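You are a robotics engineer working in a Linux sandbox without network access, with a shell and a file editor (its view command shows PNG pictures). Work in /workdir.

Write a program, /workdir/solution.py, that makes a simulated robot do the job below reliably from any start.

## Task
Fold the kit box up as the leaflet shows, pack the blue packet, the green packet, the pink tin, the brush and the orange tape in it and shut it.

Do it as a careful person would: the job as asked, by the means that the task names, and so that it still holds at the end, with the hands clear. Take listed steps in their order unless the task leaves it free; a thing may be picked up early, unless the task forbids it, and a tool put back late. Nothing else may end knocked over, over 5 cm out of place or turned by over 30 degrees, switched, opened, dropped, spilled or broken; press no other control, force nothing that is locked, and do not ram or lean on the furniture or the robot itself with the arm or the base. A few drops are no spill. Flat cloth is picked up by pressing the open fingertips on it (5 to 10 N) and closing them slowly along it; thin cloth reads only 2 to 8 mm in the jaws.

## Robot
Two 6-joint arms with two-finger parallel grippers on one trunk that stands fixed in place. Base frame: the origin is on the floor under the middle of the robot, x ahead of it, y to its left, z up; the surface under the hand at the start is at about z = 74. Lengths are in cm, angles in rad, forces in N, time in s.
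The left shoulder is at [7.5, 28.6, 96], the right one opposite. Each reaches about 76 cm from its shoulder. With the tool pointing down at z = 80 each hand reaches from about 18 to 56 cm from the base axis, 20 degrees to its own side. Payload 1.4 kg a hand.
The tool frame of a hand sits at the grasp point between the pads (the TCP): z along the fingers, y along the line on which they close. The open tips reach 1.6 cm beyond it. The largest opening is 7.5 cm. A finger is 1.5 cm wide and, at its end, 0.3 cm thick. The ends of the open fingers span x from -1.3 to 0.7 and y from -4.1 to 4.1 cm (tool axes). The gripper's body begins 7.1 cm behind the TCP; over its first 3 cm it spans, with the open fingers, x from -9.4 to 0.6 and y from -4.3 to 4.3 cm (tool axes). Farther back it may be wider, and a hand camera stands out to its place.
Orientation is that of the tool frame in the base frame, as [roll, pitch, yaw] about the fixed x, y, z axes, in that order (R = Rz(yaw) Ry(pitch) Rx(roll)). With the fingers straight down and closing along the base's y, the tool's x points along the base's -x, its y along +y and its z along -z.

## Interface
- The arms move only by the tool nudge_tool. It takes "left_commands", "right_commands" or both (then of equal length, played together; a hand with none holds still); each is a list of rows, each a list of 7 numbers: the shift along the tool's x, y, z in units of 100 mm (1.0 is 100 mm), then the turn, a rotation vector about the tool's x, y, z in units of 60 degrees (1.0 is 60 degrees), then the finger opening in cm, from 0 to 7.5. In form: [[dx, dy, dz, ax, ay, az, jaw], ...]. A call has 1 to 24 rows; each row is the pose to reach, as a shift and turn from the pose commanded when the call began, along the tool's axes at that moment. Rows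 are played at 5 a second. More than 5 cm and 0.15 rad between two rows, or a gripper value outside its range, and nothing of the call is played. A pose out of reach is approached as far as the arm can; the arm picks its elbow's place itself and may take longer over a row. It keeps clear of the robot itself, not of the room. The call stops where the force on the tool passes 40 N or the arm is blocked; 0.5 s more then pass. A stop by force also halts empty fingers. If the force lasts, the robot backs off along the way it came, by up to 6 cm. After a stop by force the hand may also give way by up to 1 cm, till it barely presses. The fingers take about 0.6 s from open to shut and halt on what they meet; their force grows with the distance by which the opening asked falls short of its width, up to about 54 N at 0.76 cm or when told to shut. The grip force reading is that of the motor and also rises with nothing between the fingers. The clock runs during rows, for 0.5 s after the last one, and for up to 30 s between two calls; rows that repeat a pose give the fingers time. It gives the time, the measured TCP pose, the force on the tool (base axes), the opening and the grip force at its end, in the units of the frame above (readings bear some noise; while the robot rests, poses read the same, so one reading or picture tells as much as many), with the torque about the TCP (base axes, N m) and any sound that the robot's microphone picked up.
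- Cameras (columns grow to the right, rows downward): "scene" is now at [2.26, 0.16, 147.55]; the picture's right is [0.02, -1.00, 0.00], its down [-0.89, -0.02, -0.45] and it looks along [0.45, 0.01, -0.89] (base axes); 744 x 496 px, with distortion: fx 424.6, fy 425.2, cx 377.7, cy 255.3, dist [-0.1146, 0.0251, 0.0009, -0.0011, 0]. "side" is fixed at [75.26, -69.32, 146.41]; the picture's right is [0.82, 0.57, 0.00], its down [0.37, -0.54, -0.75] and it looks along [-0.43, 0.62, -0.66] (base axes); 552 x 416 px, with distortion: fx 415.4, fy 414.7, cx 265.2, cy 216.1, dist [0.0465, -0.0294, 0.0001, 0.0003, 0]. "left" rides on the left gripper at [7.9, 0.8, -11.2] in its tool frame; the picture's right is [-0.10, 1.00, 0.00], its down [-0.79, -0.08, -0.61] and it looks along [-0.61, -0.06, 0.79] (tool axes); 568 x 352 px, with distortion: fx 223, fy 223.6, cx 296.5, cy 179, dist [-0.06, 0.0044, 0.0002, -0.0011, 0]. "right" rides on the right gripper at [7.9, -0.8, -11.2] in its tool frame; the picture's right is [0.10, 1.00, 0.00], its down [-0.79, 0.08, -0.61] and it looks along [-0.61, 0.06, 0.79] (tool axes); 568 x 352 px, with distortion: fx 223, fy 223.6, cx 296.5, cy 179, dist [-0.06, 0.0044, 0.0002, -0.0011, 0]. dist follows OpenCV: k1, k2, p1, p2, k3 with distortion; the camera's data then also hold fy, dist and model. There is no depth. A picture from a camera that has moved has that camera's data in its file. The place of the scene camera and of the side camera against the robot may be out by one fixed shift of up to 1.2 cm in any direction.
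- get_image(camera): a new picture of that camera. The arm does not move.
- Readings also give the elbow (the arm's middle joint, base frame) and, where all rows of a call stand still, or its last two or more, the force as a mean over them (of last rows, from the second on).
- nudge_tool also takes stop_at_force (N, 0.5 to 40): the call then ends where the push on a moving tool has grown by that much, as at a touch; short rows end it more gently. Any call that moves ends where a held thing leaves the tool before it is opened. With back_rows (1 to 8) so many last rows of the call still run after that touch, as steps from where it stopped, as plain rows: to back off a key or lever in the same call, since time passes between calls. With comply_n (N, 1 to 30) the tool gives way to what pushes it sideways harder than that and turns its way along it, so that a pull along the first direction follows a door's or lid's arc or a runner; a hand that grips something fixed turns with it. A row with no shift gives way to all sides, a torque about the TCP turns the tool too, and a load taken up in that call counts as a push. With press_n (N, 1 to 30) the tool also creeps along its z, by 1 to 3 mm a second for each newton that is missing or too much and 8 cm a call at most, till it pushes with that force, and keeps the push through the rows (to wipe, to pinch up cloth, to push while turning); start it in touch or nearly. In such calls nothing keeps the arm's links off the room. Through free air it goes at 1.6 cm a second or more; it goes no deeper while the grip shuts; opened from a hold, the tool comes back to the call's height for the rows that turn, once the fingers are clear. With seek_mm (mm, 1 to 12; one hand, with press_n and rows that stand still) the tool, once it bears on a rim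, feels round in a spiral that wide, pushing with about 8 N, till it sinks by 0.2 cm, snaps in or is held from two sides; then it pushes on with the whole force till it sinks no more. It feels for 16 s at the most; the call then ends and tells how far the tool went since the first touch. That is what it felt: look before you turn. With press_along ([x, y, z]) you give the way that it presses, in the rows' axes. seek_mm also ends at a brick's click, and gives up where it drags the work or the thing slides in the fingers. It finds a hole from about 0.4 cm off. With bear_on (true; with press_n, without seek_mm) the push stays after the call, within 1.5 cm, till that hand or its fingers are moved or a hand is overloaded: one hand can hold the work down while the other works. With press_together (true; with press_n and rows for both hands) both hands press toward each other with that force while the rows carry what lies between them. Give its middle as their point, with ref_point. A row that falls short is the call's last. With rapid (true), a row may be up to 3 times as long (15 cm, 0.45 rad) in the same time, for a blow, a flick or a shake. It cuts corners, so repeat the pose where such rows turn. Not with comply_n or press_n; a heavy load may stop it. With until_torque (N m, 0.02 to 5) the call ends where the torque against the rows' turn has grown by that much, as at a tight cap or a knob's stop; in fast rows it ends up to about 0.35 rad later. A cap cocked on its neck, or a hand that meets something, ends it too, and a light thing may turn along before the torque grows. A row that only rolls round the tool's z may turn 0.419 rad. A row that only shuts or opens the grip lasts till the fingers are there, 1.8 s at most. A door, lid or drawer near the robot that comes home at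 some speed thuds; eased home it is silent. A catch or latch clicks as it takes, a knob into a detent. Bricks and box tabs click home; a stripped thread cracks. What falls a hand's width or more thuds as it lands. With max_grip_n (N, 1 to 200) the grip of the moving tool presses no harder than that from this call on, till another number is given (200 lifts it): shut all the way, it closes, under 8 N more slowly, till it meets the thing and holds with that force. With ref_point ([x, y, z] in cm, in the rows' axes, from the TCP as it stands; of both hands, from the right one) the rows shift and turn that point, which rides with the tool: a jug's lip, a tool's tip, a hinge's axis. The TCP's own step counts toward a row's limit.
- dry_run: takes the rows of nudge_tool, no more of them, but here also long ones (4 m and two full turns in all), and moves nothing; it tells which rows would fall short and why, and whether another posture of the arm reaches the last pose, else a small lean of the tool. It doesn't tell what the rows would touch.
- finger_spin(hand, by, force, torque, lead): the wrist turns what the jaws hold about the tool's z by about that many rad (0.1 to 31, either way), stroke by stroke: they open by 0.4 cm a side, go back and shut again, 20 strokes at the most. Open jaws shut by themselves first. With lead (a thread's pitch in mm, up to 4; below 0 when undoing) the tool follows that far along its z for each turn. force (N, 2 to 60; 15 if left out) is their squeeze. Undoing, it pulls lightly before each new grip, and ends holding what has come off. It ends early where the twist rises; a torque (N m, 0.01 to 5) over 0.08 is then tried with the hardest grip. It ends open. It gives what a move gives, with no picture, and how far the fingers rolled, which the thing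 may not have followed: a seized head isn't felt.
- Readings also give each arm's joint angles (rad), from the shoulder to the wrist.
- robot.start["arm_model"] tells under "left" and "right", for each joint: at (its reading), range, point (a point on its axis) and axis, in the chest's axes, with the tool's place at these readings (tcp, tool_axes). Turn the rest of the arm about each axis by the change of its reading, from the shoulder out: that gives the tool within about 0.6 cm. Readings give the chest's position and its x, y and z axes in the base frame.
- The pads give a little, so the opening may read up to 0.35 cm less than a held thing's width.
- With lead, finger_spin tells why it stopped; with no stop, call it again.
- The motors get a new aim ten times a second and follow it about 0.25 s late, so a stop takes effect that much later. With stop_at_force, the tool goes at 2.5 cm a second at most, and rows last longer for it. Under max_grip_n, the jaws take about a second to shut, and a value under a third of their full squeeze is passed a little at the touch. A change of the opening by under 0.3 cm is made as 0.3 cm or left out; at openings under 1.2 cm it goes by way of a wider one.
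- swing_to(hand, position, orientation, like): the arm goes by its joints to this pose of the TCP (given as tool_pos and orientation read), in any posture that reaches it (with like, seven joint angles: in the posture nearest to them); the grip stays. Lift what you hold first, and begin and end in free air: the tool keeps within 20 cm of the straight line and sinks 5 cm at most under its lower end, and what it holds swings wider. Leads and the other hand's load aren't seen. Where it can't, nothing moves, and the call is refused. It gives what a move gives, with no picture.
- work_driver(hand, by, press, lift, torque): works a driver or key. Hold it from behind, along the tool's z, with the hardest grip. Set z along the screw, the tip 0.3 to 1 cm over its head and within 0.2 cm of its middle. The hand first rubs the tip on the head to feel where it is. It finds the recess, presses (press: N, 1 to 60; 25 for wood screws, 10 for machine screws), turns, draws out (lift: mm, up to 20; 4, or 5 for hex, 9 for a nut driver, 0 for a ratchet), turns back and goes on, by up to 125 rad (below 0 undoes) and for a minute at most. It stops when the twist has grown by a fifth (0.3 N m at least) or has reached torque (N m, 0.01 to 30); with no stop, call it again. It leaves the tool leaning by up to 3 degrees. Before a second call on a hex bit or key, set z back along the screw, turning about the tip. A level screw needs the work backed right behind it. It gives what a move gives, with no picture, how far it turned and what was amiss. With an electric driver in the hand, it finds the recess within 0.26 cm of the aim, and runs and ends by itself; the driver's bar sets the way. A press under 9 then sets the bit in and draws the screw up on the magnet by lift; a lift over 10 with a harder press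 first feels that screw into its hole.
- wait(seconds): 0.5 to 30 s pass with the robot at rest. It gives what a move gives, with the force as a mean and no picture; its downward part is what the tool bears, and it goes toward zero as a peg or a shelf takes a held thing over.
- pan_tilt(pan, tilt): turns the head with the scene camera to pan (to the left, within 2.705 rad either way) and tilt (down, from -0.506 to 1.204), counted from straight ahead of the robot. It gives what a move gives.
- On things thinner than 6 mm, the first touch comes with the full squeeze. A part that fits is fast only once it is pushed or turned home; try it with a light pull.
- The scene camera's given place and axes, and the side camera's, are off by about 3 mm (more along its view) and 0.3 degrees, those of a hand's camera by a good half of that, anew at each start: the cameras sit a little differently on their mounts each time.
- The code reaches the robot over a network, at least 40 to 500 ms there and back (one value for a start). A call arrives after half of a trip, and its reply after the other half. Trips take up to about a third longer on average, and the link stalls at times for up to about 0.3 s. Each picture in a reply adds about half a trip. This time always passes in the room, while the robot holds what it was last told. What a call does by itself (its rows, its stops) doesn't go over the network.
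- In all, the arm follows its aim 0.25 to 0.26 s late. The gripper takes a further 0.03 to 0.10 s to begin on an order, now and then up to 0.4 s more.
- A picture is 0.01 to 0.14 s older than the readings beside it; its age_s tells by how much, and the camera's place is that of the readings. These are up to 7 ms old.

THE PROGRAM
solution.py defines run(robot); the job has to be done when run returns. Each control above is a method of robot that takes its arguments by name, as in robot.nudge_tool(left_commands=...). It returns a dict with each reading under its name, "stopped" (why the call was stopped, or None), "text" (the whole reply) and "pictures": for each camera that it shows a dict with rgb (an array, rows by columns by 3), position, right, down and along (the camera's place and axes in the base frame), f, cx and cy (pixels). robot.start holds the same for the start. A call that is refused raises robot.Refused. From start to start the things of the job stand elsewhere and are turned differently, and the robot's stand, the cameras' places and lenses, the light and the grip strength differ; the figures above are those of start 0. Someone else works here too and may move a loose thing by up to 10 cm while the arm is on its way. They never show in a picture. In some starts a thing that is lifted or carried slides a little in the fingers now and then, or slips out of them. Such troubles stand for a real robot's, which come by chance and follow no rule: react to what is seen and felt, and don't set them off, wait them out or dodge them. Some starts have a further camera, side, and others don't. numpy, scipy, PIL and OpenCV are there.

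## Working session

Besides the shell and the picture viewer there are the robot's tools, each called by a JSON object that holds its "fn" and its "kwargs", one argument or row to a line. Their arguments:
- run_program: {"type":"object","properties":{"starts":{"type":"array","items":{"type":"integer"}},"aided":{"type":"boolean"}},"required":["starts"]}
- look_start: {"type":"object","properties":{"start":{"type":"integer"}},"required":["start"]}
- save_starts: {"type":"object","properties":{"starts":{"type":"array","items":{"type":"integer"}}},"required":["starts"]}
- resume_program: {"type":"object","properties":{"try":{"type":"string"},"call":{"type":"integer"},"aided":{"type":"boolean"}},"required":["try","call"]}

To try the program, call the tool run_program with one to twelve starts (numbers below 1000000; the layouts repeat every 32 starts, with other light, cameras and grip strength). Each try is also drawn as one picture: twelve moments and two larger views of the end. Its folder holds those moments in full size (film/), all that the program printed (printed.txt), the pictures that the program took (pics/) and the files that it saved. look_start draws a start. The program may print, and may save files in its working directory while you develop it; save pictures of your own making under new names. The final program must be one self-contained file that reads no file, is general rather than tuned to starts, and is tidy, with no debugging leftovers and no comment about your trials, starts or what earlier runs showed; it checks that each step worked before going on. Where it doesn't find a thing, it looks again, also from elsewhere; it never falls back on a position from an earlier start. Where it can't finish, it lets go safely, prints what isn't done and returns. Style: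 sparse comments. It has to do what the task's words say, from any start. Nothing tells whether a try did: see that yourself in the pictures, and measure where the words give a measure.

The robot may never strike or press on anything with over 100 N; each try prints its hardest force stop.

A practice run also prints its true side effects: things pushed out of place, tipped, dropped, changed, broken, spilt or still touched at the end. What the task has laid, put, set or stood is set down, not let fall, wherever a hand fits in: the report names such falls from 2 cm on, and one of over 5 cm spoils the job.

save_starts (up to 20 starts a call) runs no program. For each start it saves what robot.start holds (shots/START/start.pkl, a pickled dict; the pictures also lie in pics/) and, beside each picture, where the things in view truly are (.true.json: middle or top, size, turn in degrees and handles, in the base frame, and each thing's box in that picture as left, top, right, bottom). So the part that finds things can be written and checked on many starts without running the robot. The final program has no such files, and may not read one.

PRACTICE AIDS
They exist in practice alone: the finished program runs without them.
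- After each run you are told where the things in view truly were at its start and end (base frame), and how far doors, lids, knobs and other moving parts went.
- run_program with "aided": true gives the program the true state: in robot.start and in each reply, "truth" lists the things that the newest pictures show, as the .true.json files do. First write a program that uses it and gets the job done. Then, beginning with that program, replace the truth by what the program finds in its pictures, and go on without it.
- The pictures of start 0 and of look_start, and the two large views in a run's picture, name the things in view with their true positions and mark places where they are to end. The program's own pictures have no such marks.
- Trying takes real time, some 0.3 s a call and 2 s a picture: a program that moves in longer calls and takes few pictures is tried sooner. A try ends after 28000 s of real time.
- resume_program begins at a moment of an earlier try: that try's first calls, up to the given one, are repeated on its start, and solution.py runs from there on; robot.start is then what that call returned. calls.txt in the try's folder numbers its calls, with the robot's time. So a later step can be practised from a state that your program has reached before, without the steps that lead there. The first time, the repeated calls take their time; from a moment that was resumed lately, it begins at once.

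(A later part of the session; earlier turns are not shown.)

View /workdir/v/p.png

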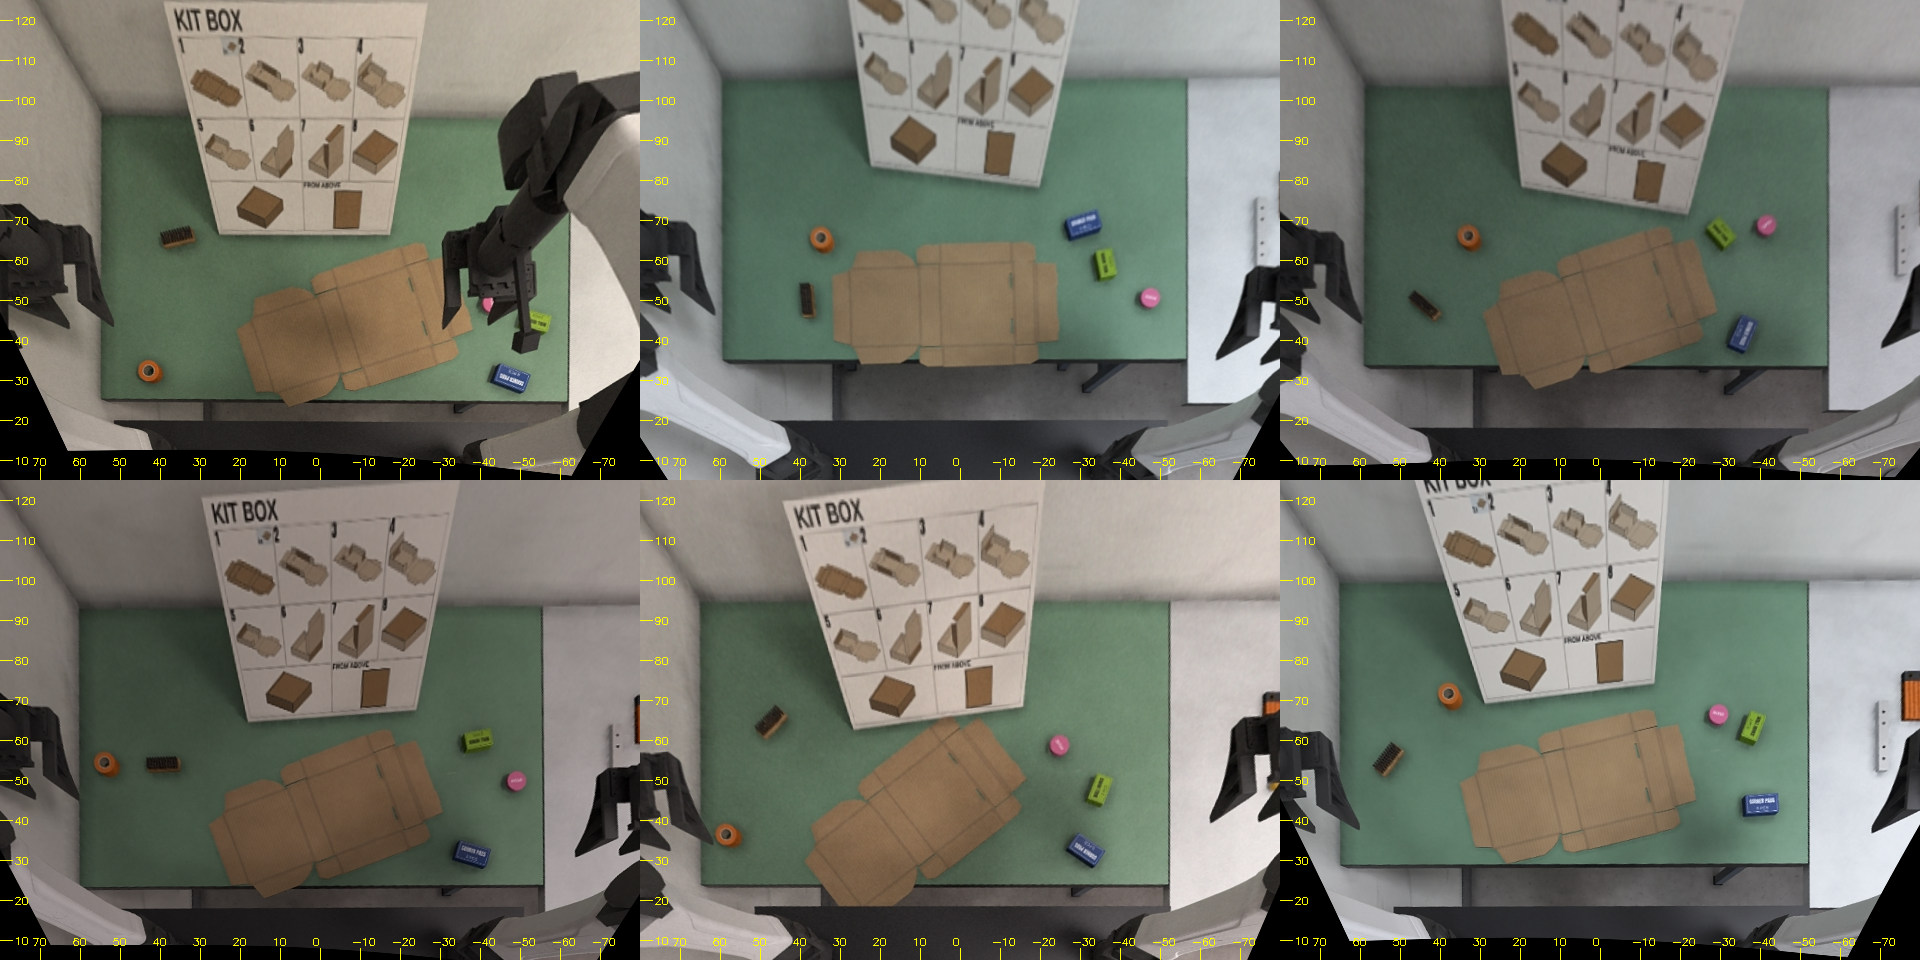

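```bash
cd /workdir; ls; wc -l src/*; cat mk.sh; cat src/a_base.py src/b_reach.py
```

```text
an10.py
an9.py
box.py
cam.py
ck
data.py
fit0.py
mk.sh
mock.py
mont.py
old
pics
runs
shots
solution.py
src
start0
v
   84 src/a_base.py
  134 src/b_reach.py
  126 src/c_arm.py
   91 src/d_box.py
   14 src/d_room.py
  201 src/e_rig.py
  306 src/g_strokes.py
  365 src/h_fold.py
   77 src/x_aid.py
   39 src/x_eyes.py
   26 src/x_main.py
 1463 total
#!/bin/bash
cd /workdir; (cat src/a_base.py src/b_reach.py src/c_arm.py src/d_box.py src/d_room.py src/e_rig.py src/x_aid.py; sed -n '/^WING=/p' box.py; cat fit0.py src/x_eyes.py src/g_strokes.py src/h_fold.py ${1:-src/x_main.py}) > solution.py
import numpy as np
import cv2
from scipy.spatial.transform import Rotation

DEG = np.pi / 180
EX, EY, EZ = np.eye(3)
HANDS = ('left', 'right')
OTHER = dict(left='right', right='left')
TABLE = 74.
TIP = np.array([0.05, 0., 1.6])


class Trouble(Exception):
    """A step that did not work."""


def vec(*a):
    return np.array(a, float)


def norm(v):
    return np.linalg.norm(v, axis=-1)


def unit(v):
    v = np.asarray(v, float)
    return v / norm(v)[..., None]


def dot(a, b):
    return (a * b).sum(-1)


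def cross(a, b):
    a, b = np.asarray(a, float), np.asarray(b, float)
    return a[..., [1, 2, 0]] * b[..., [2, 0, 1]] - a[..., [2, 0, 1]] * b[..., [1, 2, 0]]


def along(amount, direction):
    return np.asarray(amount, float)[..., None] * direction


def turned(R, v):
    return (R @ np.asarray(v, float)[..., None])[..., 0]


def skew(a):
    return cross(np.eye(3), np.asarray(a, float)[..., None, :])


def spin(axis, angle):
    K, a = skew(axis), np.asarray(angle, float)[..., None, None]
    return np.eye(3) + np.sin(a) * K + (1 - np.cos(a)) * (K @ K)


def rotv(v):
    v = np.asarray(v, float)
    if v.ndim == 1:
        return cv2.Rodrigues(v)[0]
    return spin(v / (norm(v)[..., None] + 1e-12), norm(v))


def logr(R):
    w = vec(R[2, 1] - R[1, 2], R[0, 2] - R[2, 0], R[1, 0] - R[0, 1]) / 2
    s, c = np.sqrt(w @ w), (R[0, 0] + R[1, 1] + R[2, 2] - 1) / 2
    if c < -0.9:
        return Rotation.from_matrix(R).as_rotvec()
    return w * (np.arctan2(s, c) / s if s > 1e-9 else 1.)


def frame(z, x):
    z, x = np.broadcast_arrays(unit(z), np.asarray(x, float))
    x = unit(x - along(dot(z, x), z))
    return np.stack([x, cross(z, x), z], -1)


def wrap(a, period=2 * np.pi):
    return (a + period / 2) % period - period / 2


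def grid(*values):
    """Every combination of the values, one flat array for each."""
    return [a.ravel() for a in np.meshgrid(*[np.asarray(v, float) for v in values], indexing='ij')]


# ---------------------------------------------------------------- reach and clearance

LOW, HIGH = vec(-2.58, -1.54, .3, -1.54, .03, -2.06), vec(3.02, 2.06, 3.05, 1.54, 3.11, 2.06)
# x, y, z, radius, share of the jaw's opening in y
BALLS = np.array([[-4.4, 0, -12, 3.2, 0], [7.9, 0, -11.2, 2.2, 0], [3, 0, -12, 1, 0], [-4.4, 0, -16.7, 3.6, 0]] +
                 [[x, y * s, z, r, k * s] for s in (1, -1) for x, y, z, r, k in
                  ((-1.2, 2.6, -8.6, 2.5, 0), (-7.6, 2.6, -8.6, 2.5, 0), (-1.3, .8, -2.8, 1.9, .5),
                   (-1.2, 1.3, -5.8, 2, .5), (-5.2, 1.3, -5.8, 2, .5))])
RADII = np.r_[BALLS[:, 3], 4.2, 4.5, 4, 4]
HULL = np.array([[7.9, 0, -11.2, 2.8, 0], [-4.4, 0, -16.7, 4, 0]] +
                [[x, y * s, z, r, k * s] for s in (1, -1) for x, y, z, r, k in
                 ((-9.4, 4.3, -7.1, 1, 0), (.6, 4.3, -7.1, 0, 0), (-8, 2.8, -5.8, .5, .5), (.7, 2.8, -5.8, 0, .5))])


def pitched(out, angle):
    return along(np.sin(angle), out) + along(np.cos(angle), EZ)


def on_hand(table, tip, R, jaw):
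    local = table[:, :3] - TIP + along(np.asarray(jaw)[..., None] * table[:, 4], EY)
    return tip[..., None, :] + local @ np.swapaxes(R, -1, -2)


def posture(side, tip, R):
    """Nominal joint angles, spare reach (cm) and points on the forearm for arrays of fingertip poses."""
    z, x = R[..., 2], R[..., 0]
    w = tip - 4.41 * x - 18.25 * z
    turn = np.arctan2(w[..., 1] - 30 * side, w[..., 0] - 6)
    out = along(np.cos(turn), EX) + along(np.sin(turn), EY)
    n = cross(EZ, out)
    pitch = np.arctan2(dot(z, out), z[..., 2]) % (2 * np.pi)
    link = pitched(out, pitch)
    wrist, shoulder = w - 7.39 * link, vec(6, 30 * side, 96) + 2 * out
    a, b = dot(wrist - shoulder, out), wrist[..., 2] - 96
    d = np.hypot(a, b)
    bend = np.arccos(np.clip((d * d - 26.4 ** 2 - 25.22 ** 2) / (2 * 26.4 * 25.22), -1, 1))
    lift = np.arctan2(a, b) - np.arctan2(25.22 * np.sin(bend), 26.4 + 25.22 * np.cos(bend))
    inward = cross(n, link)
    q = np.stack([-side * turn, lift, bend + .242, pitch - lift - bend - .242,
                  np.pi / 2 + side * np.arcsin(np.clip(dot(z, n), -1, 1)),
                  -side * np.arctan2(dot(cross(inward, x), z), dot(inward, x))], -1)
    spare = np.minimum(51.3 - d, 20 * np.minimum(q - LOW, HIGH - q).min(-1))
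    elbow = shoulder + 26.4 * pitched(out, lift)
    return q, spare, np.stack([w - 5 * inward] + [wrist + (elbow - wrist) * t for t in (0, .25, .5, 1)], -2)


def tip_pose(side, q):
    """The inverse of posture."""
    turn, lift, bend, pitch, yaw, roll = np.moveaxis(q, -1, 0)
    out = along(np.cos(turn), EX) + along(-side * np.sin(turn), EY)
    n, link = cross(EZ, out), pitched(out, lift + bend + pitch)
    z = along(np.sin(yaw), link) - along(side * np.cos(yaw), n)
    x = turned(spin(z, -side * roll), cross(n, link))
    w = vec(6, 30 * side, 96) + 2 * out + 26.4 * pitched(out, lift) + 25.22 * pitched(out, lift + bend - .242) + 7.39 * link
    return w + 4.41 * x + 18.25 * z, frame(z, x)


def covering(tip, R, jaw, forearm):
    return np.concatenate([on_hand(BALLS, tip, R, jaw), forearm[..., :4, :]], -2)


def plate_gap(balls):
    return (np.hypot(np.maximum(balls[..., 0] - 16, 0), np.maximum(balls[..., 2] - 90, 0)) - RADII).min(-1) - 1


def arm_gap(balls, others):
    """Gap between arrays of covered arms and one list of covered arms."""
    others, radii = others.reshape(-1, 3), np.resize(RADII, others.size // 3)
    square = dot(balls, balls)[..., None] + dot(others, others) - 2 * balls @ others.T
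    return ((np.sqrt(np.maximum(square, 0)) - radii).min(-1) - RADII).min(-1)


def floor_gap(tip, R, jaw):
    return (on_hand(HULL, tip, R, jaw)[..., 2] - HULL[:, 3]).min(-1) - TABLE


def hand_gap(tip, R, jaw, points):
    """A lower bound of the distance from the hand to the nearest of the points."""
    x, y, z = np.moveaxis((points - tip[..., None, :]) @ R, -1, 0)
    y, back = abs(y), -z
    wide = y - np.asarray(jaw)[..., None] / 2
    finger = np.maximum.reduce([x - .65, (-x - .65 - back) * .71, -x - 8, -wide, (wide - .3 - .34 * back) * .95, z, back - 8.7])
    body = np.maximum.reduce([x - .6, -x - 9.4, y - 4.3, 8.7 - back, back - 22])
    camera = np.maximum.reduce([x - 10.2, -x, y - 2.8, 10.4 - back, back - 15.5])
    return np.minimum(np.minimum(finger, body), camera).min(-1, initial=99.)


def strained(tip, R, force):
    """Roughly the pose to command so that the fingertips push with that force; and the wrist's twist."""
    lever = R @ vec(4.41, 0, 21.1)
    twist = cross(lever, force) / 900
    return tip + cross(twist, lever) + .2 * force, rotv(twist) @ R, norm(twist)


def leanings(limit, step=10, rolls=24):
    """Tool orientations that point down within so many degrees."""
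    a, b, roll = grid(*[np.arange(-limit, limit + 1, step)] * 2, np.arange(rolls) * 2 * np.pi / rolls)
    return (rotv((along(a, EX) + along(b, EY)) * DEG) @ spin(EZ, roll) @ frame(-EZ, -EX))[np.hypot(a, b) <= limit + 3]


def key(tip, R, jaw=0., force=(0, 0, 0), moment=(0, 0, 0)):
    """A waypoint: fingertip pose, opening and the push that the hand is to exert there."""
    return [np.asarray(v, float) for v in (tip, R, jaw, force, moment)]


class Stroke:
    """Alternative runs of waypoints, as arrays over (alternative, waypoint)."""

    def __init__(self, keys, cost=0., end=0., **traits):
        shapes = ((3,), (3, 3), (), (3,), (3,))
        n = np.broadcast_shapes((1,), *[v.shape[:v.ndim - len(s)] for k in keys for v, s in zip(k, shapes)])
        self.tip, self.R, self.jaw, self.force, self.moment = (
            np.stack([np.broadcast_to(k[i], n + s) for k in keys], 1) for i, s in enumerate(shapes))
        self.cost, self.end, self.index = np.zeros(n) + cost, np.zeros(n) + end, np.arange(n[0])
        self.__dict__.update(traits)

    def only(self, chosen):
        new = Stroke.__new__(Stroke)
        new.__dict__ = {name: v[chosen] for name, v in self.__dict__.items()}
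        return new

    def moved(self, R, t):
        new = self.only(slice(None))
        new.tip, new.R, new.force, new.moment = self.tip @ R.T + t, R @ self.R, self.force @ R.T, self.moment @ R.T
        return new

    def keys(self, i=0):
        return [key(*k) for k in zip(self.tip[i], self.R[i], self.jaw[i], self.force[i], self.moment[i])]

    def balls(self, side):
        poses = (self.tip, self.R), strained(self.tip, self.R, self.force)[:2]
        return np.concatenate([covering(tip, R, self.jaw, posture(side, tip, R)[2]) for tip, R in poses], 1)
```

```bash
cd /workdir; cat src/c_arm.py src/d_box.py src/d_room.py src/e_rig.py
```

```text
# ---------------------------------------------------------------- arms

JOINTS = [0, 1, 3, 4, 5, 6]
STIFF = vec(80, 80, 80, 10, 10, 10)                      # N m / rad
DRAG, LOAD_DRAG = vec(.42, .42, .36, .11, .115, .115), 0.15
FLEX = vec(.04, .04, .03, .42, .35, .35) * DEG           # rad / N m, beyond the encoders
PLAY = vec(.16, .07, .02, .03, .08, .06) * DEG


class Arm:
    """Kinematics of one arm and a model of its soft joints."""

    def __init__(self, name, start):
        m, chest = start['arm_model'][name], np.array(start['chest position'])
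        self.name, self.side = name, 1 if name == 'left' else -1
        self.q0 = np.array(m['at'])[JOINTS]
        self.lo, self.hi = np.array(m['range'])[JOINTS].T
        self.points = np.array(m['point'])[JOINTS] + chest
        self.axes = np.array([unit(m['axis'][j]) for j in JOINTS])
        self.gens = [(skew(a), skew(a) @ skew(a)) for a in self.axes]
        self.p0 = np.array(m['tcp']) + chest
        self.R0 = Rotation.from_matrix(np.array(m['tool_axes']).T).as_matrix()
        self.offset = np.zeros(6)
        self.read(start)
        self.cmd = self.q.copy()
        self.aim = self.fk(self.q)[:2]
        self.jaw = self.width
        self.rub = np.zeros(6)
        self.force = np.zeros(6)
        self.goal = None
        self.way = self.q.copy()
        self.lost = False

    def fk(self, q):
        R, t = np.eye(3), np.zeros(3)
        P, A = np.empty((6, 3)), np.empty((6, 3))
        d = q - self.q0
        s, c = np.sin(d), 1 - np.cos(d)
        for i, (K, KK) in enumerate(self.gens):
            P[i], A[i] = R @ self.points[i] + t, R @ self.axes[i]
            R = R + R @ (s[i] * K + c[i] * KK)
            t = P[i] - R @ self.points[i]
        return R @ self.p0 + t, R @ self.R0, P, A

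    def ik(self, p, R, q, steps=40):
        """Joint angles for a TCP pose, and what is left of the error in cm."""
        q = np.array(q, float)
        for _ in range(steps):
            pc, Rc, P, A = self.fk(q)
            e = np.concatenate([p - pc, 20 * logr(R @ Rc.T)])
            if e @ e < 1e-5:
                break
            J = np.vstack([cross(A, pc - P).T, 20 * A.T])
            d = np.linalg.solve(J.T @ J + np.eye(6) * min(4., .05 + e @ e), J.T @ e)
            new = np.clip(q + d * min(1., .5 / max(abs(d).max(), 1e-9)), self.lo, self.hi)
            if abs(new - q).max() < 1e-5:
                break
            q = new
        return q, float(np.sqrt(e @ e))

    def read(self, reply):
        p = np.array(reply[self.name + '_tool_pos'])
        R = Rotation.from_euler('xyz', reply[self.name + '_orientation']).as_matrix()
        self.q = self.ik(p, R, np.array(reply[self.name + '_joint angles'])[JOINTS])[0]
        self.width, self.squeeze = reply[self.name + '_grip_width'], reply[self.name + '_finger_force']

    def planned(self):
        p, R = self.fk(self.way)[:2]
        return p + R @ TIP, R

    def balls(self):
        poses = self.planned(), (self.aim[0] + self.aim[1] @ TIP, self.aim[1])
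        return np.array([covering(tip, R, self.jaw, posture(self.side, tip, R)[2]) for tip, R in poses])

    def lose_track(self):
        self.cmd, self.aim, self.goal = self.q.copy(), self.fk(self.q)[:2], None
        self.force = np.zeros(6)
        self.way, self.lost = self.true_q(), True

    def torques(self, q, force):
        """Joint torques of the arm's weight and of a push by the tool."""
        p, R, P, A = self.fk(q)
        mass = vec(0, 1.2, 1., .45, .35, .6) * 9.8
        at = np.array([P[0], (P[1] + P[2]) / 2, (P[2] + P[3]) / 2, P[4], P[5], p + R @ vec(-4, 0, -8)])
        moment = np.cumsum((mass[:, None] * at)[::-1], 0)[::-1] - np.cumsum(mass[::-1])[::-1, None] * P
        weight = (cross(moment, -EZ) * A).sum(1) / 100
        return weight, (cross(A, p + R @ TIP - P) @ force[:3] + A @ force[3:]) / 100

    def hidden(self, q, force, rub):
        """True joint angles minus read ones."""
        weight, push = self.torques(q, force)
        return self.offset + FLEX * (weight - push) - PLAY * rub

    def true_q(self):
        return self.q + self.hidden(self.q, self.force, self.rub)

    def pose(self):
        p, R = self.fk(self.true_q())[:2]
        return p + R @ TIP, R

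    def lag(self):
        """Joint torques that the motors exert beyond the arm's weight."""
        return (self.cmd - self.q) * STIFF

    def felt(self):
        """The push of the tool, as the joints' deflection shows it."""
        p, R, P, A = self.fk(self.q)
        weight, push = self.torques(self.q, self.force)
        drag = DRAG + LOAD_DRAG * abs(push - weight)
        J = cross(A, p + R @ TIP - P) / 100 / drag[:, None]
        return np.linalg.lstsq(J, self.lag() / drag - self.rub, rcond=None)[0]

    def commands(self, track):
        """Motor aims for a list of (true joint angles, push): deflection and friction are added in."""
        out, last, rub = [], self.q if self.goal is None else self.goal, self.rub
        for theta, force in track:
            weight, push = self.torques(theta, force)
            q = theta - self.offset - FLEX * (weight - push)
            rub = np.clip(rub + (q - last) / (0.12 * DEG), -1, 1)
            last = q
            drag = DRAG + LOAD_DRAG * abs(push - weight)
            out.append(np.clip(q + PLAY * rub + (push + rub * drag) / STIFF, self.lo + .004, self.hi - .004))
        self.rub, self.goal, self.force, self.way = rub, last, np.array(track[-1][1], float), track[-1][0]
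        return out


# ---------------------------------------------------------------- the box

# Box frame: u across, v from the front wall toward the lid, z up from the table.
CARD = .3


def sprung(angle):
    """Where a crease comes to rest after it was folded so far."""
    return .6 * (angle - 20)


def both_sides(half):
    return half + [(-u, v) for u, v in half[::-1]]


def panel_table():
    """name: parent, middle of the crease, outward direction, outline; all as the blank lies flat."""
    table = {
        'base': (None, (0, 0), (0, 1), both_sides([(10.15, -9.15), (10.15, 9.15)])),
        'front': ('base', (0, -9.15), (0, -1), both_sides([(10.2, -14.2), (10.2, -9.15)])),
        'top': ('front', (0, -14.2), (0, -1), both_sides([(9.85, -14.9), (9.85, -14.2)])),
        'inner': ('top', (0, -14.9), (0, -1), both_sides([(9.55, -19.82), (9.85, -14.9)])),
        'back': ('base', (0, 9.15), (0, 1), both_sides([(10.2, 9.15), (10.2, 14.2)])),
        'lid': ('back', (0, 14.2), (0, 1), both_sides([(9.7, 14.2), (9.7, 31.55)])),
        'flap': ('lid', (0, 31.55), (0, 1), both_sides([(9.4, 31.55), (8.15, 35.92)]))}
    ear = [(10.5, 8.8), (15.05, 8.8), (15.05, 12.8), (13.9, 14.7), (10.5, 14.7)]
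    wing = [(9.7, 15.), (11.6, 16.05), (13.1, 18.), (14.05, 19.6), (14.05, 29.5), (9.7, 31.05)]
    for s, tag in ((1, '+'), (-1, '-')):
        def mirrored(points, t=1):
            return [(s * u, t * v) for u, v in points][::s * t]
        table['side' + tag] = 'base', (10.15 * s, 0), (s, 0), mirrored([(10.15, -8.8), (15.2, -8.8), (15.2, 8.8), (10.15, 8.8)])
        table['front ear' + tag] = 'side' + tag, (12.8 * s, -8.8), (0, -1), mirrored(ear, -1)
        table['back ear' + tag] = 'side' + tag, (12.8 * s, 8.8), (0, 1), mirrored(ear)
        table['wing' + tag] = 'lid', (9.7 * s, 24.5), (s, 0), mirrored(wing)
    return table


class Panel:
    def __init__(self, parent, crease, out, outline):
        self.parent, self.crease, self.out = parent, vec(*crease, CARD / 2), vec(*out, 0)
        self.axis = cross(self.out, EZ)
        self.corners = np.array([(u, v, CARD / 2) for u, v in outline])
        self.length = ((self.corners - self.crease) @ self.out).max()
        self.rim = np.vstack([np.linspace(a, b, int(norm(b - a) / 1.2) + 1, endpoint=False)
                              for a, b in zip(self.corners, np.roll(self.corners, -1, 0))])


PANELS = {name: Panel(*row) for name, row in panel_table().items()}


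def panel_frames(angle):
    """For each panel the motion (R, t) that takes it from lying flat to its place in the box frame."""
    frames = {'base': (np.eye(3), np.zeros(3))}
    for name, panel in PANELS.items():
        if panel.parent:
            Q, (R, t) = rotv(panel.axis * angle[name] * DEG), frames[panel.parent]
            frames[name] = R @ Q, t + R @ (panel.crease - Q @ panel.crease)
    return frames


def placement(pose):
    return rotv(EZ * pose[2]), vec(pose[0], pose[1], TABLE)


def family(name):
    return [name] + [n for child, panel in PANELS.items() if panel.parent == name for n in family(child)]


class Box:
    def __init__(self, pose):
        self.pose = np.array(pose, float)
        self.angle = dict.fromkeys(PANELS, 0.)

    def rims(self, skip=(), **angles):
        """Points on the panels' outlines, in the box frame."""
        frames = panel_frames({**self.angle, **angles})
        return np.vstack([PANELS[n].rim[:0 if n in skip else None] @ R.T + t for n, (R, t) in frames.items()])

    def raised(self, skip=(), **angles):
        points = self.rims(skip, **angles)
        return points[points[:, 2] > 1.2]

    def world(self, points, pose=None):
        R, t = placement(self.pose if pose is None else pose)
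        return points @ R.T + t

    def local(self, points):
        R, t = placement(self.pose)
        return (points - t) @ R


class Room:
    def __init__(self):
        pass

    def gap(self, balls):
        return np.full(balls.shape[:-2], 9.)

    def loose(self):
        return np.zeros((0, 3))

    def fit(self, rims, base):
        return 9.


# ---------------------------------------------------------------- moving

def badness(margins):
    return np.exp(-margins.clip(-20)).sum(1) + 25 * (margins.min(1) < 0)


class Plan:
    """The alternative of a stroke that a hand is to play."""

    def __init__(self, arm, stroke, i, score, margin):
        self.arm, self.hand, self.stroke = arm, arm.name, stroke.only([i])
        self.keys, self.index, self.score, self.margin = stroke.keys(i), stroke.index[i], score, margin

    def balls(self):
        return self.stroke.balls(self.arm.side)[0]


class Rig:
    """Both arms: playing waypoints, choosing among strokes and travelling clear of things."""

    def __init__(self, robot):
        self.robot = robot
        self.arms = {hand: Arm(hand, robot.start) for hand in HANDS}
        self.room, self.box = Room(), None
        self.random = np.random.default_rng(0)
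        self.heard, self.last, self.failures = '', None, []

    def note(self, reply):
        for arm in self.arms.values():
            arm.read(reply)
        self.heard += reply['text']
        return reply

    def play(self, arm, aims, jaws, hold=1, **options):
        rows = []
        for aim, last, jaw in zip(aims, [arm.cmd] + aims, jaws):
            (p0, R0), (p1, R1) = arm.fk(last)[:2], arm.fk(aim)[:2]
            n = int(max(norm(p1 - p0) / 4.5, norm(logr(R0.T @ R1)) / .135)) + 1
            rows += [(last + (aim - last) * i / n, float(np.clip(jaw, 0, 7.5))) for i in range(1, n + 1)]
        rows += rows[-1:] * hold
        for i in range(0, len(rows), 24):
            (p0, R0), commands = arm.aim, []
            for arm.cmd, arm.jaw in rows[i:i + 24]:
                p, R = arm.aim = arm.fk(arm.cmd)[:2]
                commands.append([*(R0.T @ (p - p0) / 10), *(logr(R0.T @ R) / (60 * DEG)), arm.jaw])
            reply = self.note(self.robot.nudge_tool(**{arm.name + '_commands': commands}, **options))
            if reply['stopped'] or 'out of reach' in reply['text'] and not arm.lost:
                for each in self.arms.values():
                    each.lose_track()
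                raise Trouble(f"the {arm.name} arm stopped: {reply['stopped'] or 'out of reach'}")

    def move(self, arm, keys, step=2., **options):
        """Go through waypoints in straight lines."""
        theta, (p0, R0), push0, jaw0 = arm.way, arm.planned(), arm.force, arm.jaw
        track, jaws = [], []
        for p, R, jaw, force, moment in keys:
            push, turn = np.r_[force, moment], logr(R0.T @ R)
            n = int(max(norm(p - p0) / step, norm(turn) / min(.11, step * .06), norm(force - push0[:3]) / 4)) + 1
            for t in np.arange(1, n + 1) / n:
                Rt = R0 @ rotv(turn * t)
                theta = arm.ik(p0 + (p - p0) * t - Rt @ TIP, Rt, theta)[0]
                track.append((theta, push0 + (push - push0) * t))
                jaws.append(jaw0 + (jaw - jaw0) * t if jaw > 0 else 0.)
            p0, R0, push0, jaw0 = p, R, push, jaw
        self.play(arm, arm.commands(track), jaws, **options)

    def grip(self, arm, jaw, force=200, hold=2):
        self.play(arm, [arm.cmd], [jaw], hold=hold, max_grip_n=force)
        return arm.width

    def obstacles(self, skip=(), pose=None, **angles):
        points = [self.box.world(self.box.raised(skip, **angles), pose)] if self.box else []
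        return np.vstack(points + [self.room.loose()])

    def shunned(self, hand, stroke):
        """What it costs each alternative to resemble one that has failed."""
        return sum(4 * np.exp(-norm(stroke.tip[:, 0] - f.keys[0][0]) / 4 - norm(norm(stroke.R[:, 0] - f.keys[0][1])) / .4)
                   for f in self.failures if f.hand == hand)

    def choose(self, stroke, points=None, others=None, hands=HANDS, paired=False):
        """The best alternative of a stroke, by its margins to the arm's limits and to things."""
        best = None
        for hand in hands:
            arm, s = self.arms[hand], stroke
            tip, R, twist = strained(s.tip, s.R, s.force)
            q, spare = posture(arm.side, s.tip, s.R)[:2]
            jump = abs(np.diff(q, axis=1)).max((1, 2), initial=0)
            M = np.c_[np.minimum(spare, posture(arm.side, tip, R)[1]).min(1) - 1, (.22 - twist.max(1)) * 40, (1.3 - jump) * 6,
                      2 * floor_gap(s.tip, s.R, s.jaw).min(1)]
            cost = s.cost + self.shunned(hand, s)
            rank = badness(M) + cost
            order = np.argsort(rank)
            for first in range(0, len(order), 250):
                keep = order[first:first + 250]
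                if best and rank[keep[0]] > min(best.score, 30):
                    break
                part = s.only(keep)
                balls = part.balls(arm.side)
                planned = balls[:, :s.tip.shape[1]]
                margins = [M[keep], 2 * plate_gap(balls).min(1) - .4, self.room.gap(planned).min(1),
                           planned[..., -4:, 2].min((1, 2)) - TABLE - 5]
                if points is not None:
                    margins.append(2 * hand_gap(part.tip, part.R, part.jaw, points).min(1))
                if paired:
                    margins.append(np.min([arm_gap(balls[:, k], other) for k, other in enumerate(others[:s.tip.shape[1]])], 0) - 2.5)
                elif others is not None:
                    margins.append(arm_gap(balls, others).min(1) - 3)
                margins = np.column_stack(margins)
                score = badness(margins) + cost[keep]
                i = score.argmin()
                if best is None or score[i] < best.score:
                    best = Plan(arm, part, i, score[i], margins[i].min())
                    best.margins = margins[i]
        return best

    def clearances(self, arm, q, jaw, points, carried):
        tip, R = tip_pose(arm.side, q)
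        forearm = posture(arm.side, tip, R)[2]
        balls = covering(tip, R, jaw, forearm)
        low = np.minimum(floor_gap(tip, R, jaw), tip[..., 2] - abs(R[..., 2, 1]) * jaw / 2 - TABLE)
        gaps = [plate_gap(balls) + 1, self.room.gap(balls), arm_gap(balls, self.arms[OTHER[arm.name]].balls()) - 2,
                low - 1 - carried, hand_gap(tip - carried * EZ, R, jaw, points), hand_gap(tip, R, jaw, points),
                np.maximum(norm(forearm[..., :2] - vec(2, 0)) - 12, 10 - forearm[..., 0]).min(-1)]
        return np.stack(gaps, -1)

    def travel(self, arm, goal, carried=0., speed=.13):
        """Go by the joints to a waypoint, round whatever is in the way."""
        tip, R, jaw = goal[:3]
        start, end = arm.way, arm.ik(tip - R @ TIP, R, posture(arm.side, tip, R)[0])[0]
        wide, points = max(jaw, arm.width), self.obstacles()
        ends = self.clearances(arm, np.array([start, end]), wide, points, carried)

        def samples(route):
            legs = [np.linspace(a, b, int(abs(b - a).max() / speed) + 2)[1:] for a, b in zip(route, route[1:])]
            return np.vstack(legs)

        def lifted(q, by):
            return q - by * vec(0, 1, 0, -.5, 0, 0)

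        best = None
        for attempt in range(120):
            if attempt < 4:
                by = .12 * attempt
                route = [start, lifted(start, by), lifted(end, by), end] if by else [start, end]
            else:
                noise = self.random.normal(size=(2, 6)) * vec(.2, .2, .2, .3, .3, .3) * min(2., attempt / 30)
                share = self.random.uniform(0, .4, 2)
                vias = np.array([start + (end - start) * share[0], end + (start - end) * share[1]])
                route = [start, *np.clip(lifted(vias, self.random.uniform(0, .45)) + noise, LOW + .1, HIGH - .1), end]
            q = samples(route)
            need = np.minimum.reduce([np.full((len(q), 1), 2.) + 0 * ends[0]] +
                                     [e - .2 + 3 * abs(q - at).max(1)[:, None] for e, at in zip(ends, (start, end))])
            slack = (self.clearances(arm, q, wide, points, carried) - need).min()
            if best is None or slack > best[0]:
                best = slack, q
            if slack > 0:
                break
        if best[0] < -1.2:
            raise Trouble(f'no free way for the {arm.name} arm')
        self.play(arm, arm.commands([(q, np.zeros(6)) for q in best[1]]), [jaw] * len(best[1]))

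    def park(self, arm, others=None):
        """Draw an arm back, clear of where the other one is and is going."""
        turn, reach = grid((-10, 5, 20, 35, 50), (21, 26))
        out = along(np.cos(turn * DEG), EX) + along(arm.side * np.sin(turn * DEG), EY)
        stroke = Stroke([key(vec(6, 30 * arm.side, 97) + along(reach, out), frame(.2 * out - EZ, -out), arm.jaw)],
                        cost=abs(turn - 35) / 50 + reach / 100)
        there = self.arms[OTHER[arm.name]].balls()
        plan = self.choose(stroke, others=there if others is None else np.vstack([there, others]), hands=[arm.name])
        if norm(arm.planned()[0] - plan.keys[0][0]) > 1:
            self.travel(arm, plan.keys[0])

    def begin(self, plan):
        self.park(self.arms[OTHER[plan.hand]], plan.balls())
        self.last = plan
        self.travel(plan.arm, plan.keys[0])

    def withdraw(self, arm, jaw=None):
        """Let go, back away from the work and take up the thread after a stop."""
        for attempt in range(3):
            try:
                tip, R = arm.pose()
                jaw = min(7.5, 2 * arm.width + 2.5) if jaw is None else jaw
                if tip[2] < TABLE + 20:
                    self.move(arm, [key(tip, R, arm.jaw)])
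                    self.grip(arm, jaw)
                    back, up, inward = grid((0, 2, 4.5), (0, 3, 6), (0, 3, 6))
                    away = tip - along(back, R[:, 2])
                    end = away + along(up, EZ) + along(inward, unit((vec(6, 30 * arm.side, 0) - tip) * vec(1, 1, 0)))
                    stroke = Stroke([key(away, R, jaw), key(end, R, jaw)], cost=9 - back - .7 * up + .2 * inward)
                    self.move(arm, self.choose(stroke, hands=[arm.name]).keys)
                if arm.lost:
                    q, (p, R) = arm.q.copy(), arm.fk(arm.q)[:2]
                    self.note(self.robot.swing_to(hand=arm.name, position=list(p), like=list(np.insert(q, 2, 0)),
                                                  orientation=list(Rotation.from_matrix(R).as_euler('xyz'))))
                    arm.cmd, arm.aim, arm.goal, arm.lost = q, (p, R), None, False
                return
            except (Trouble, self.robot.Refused):
                continue
```

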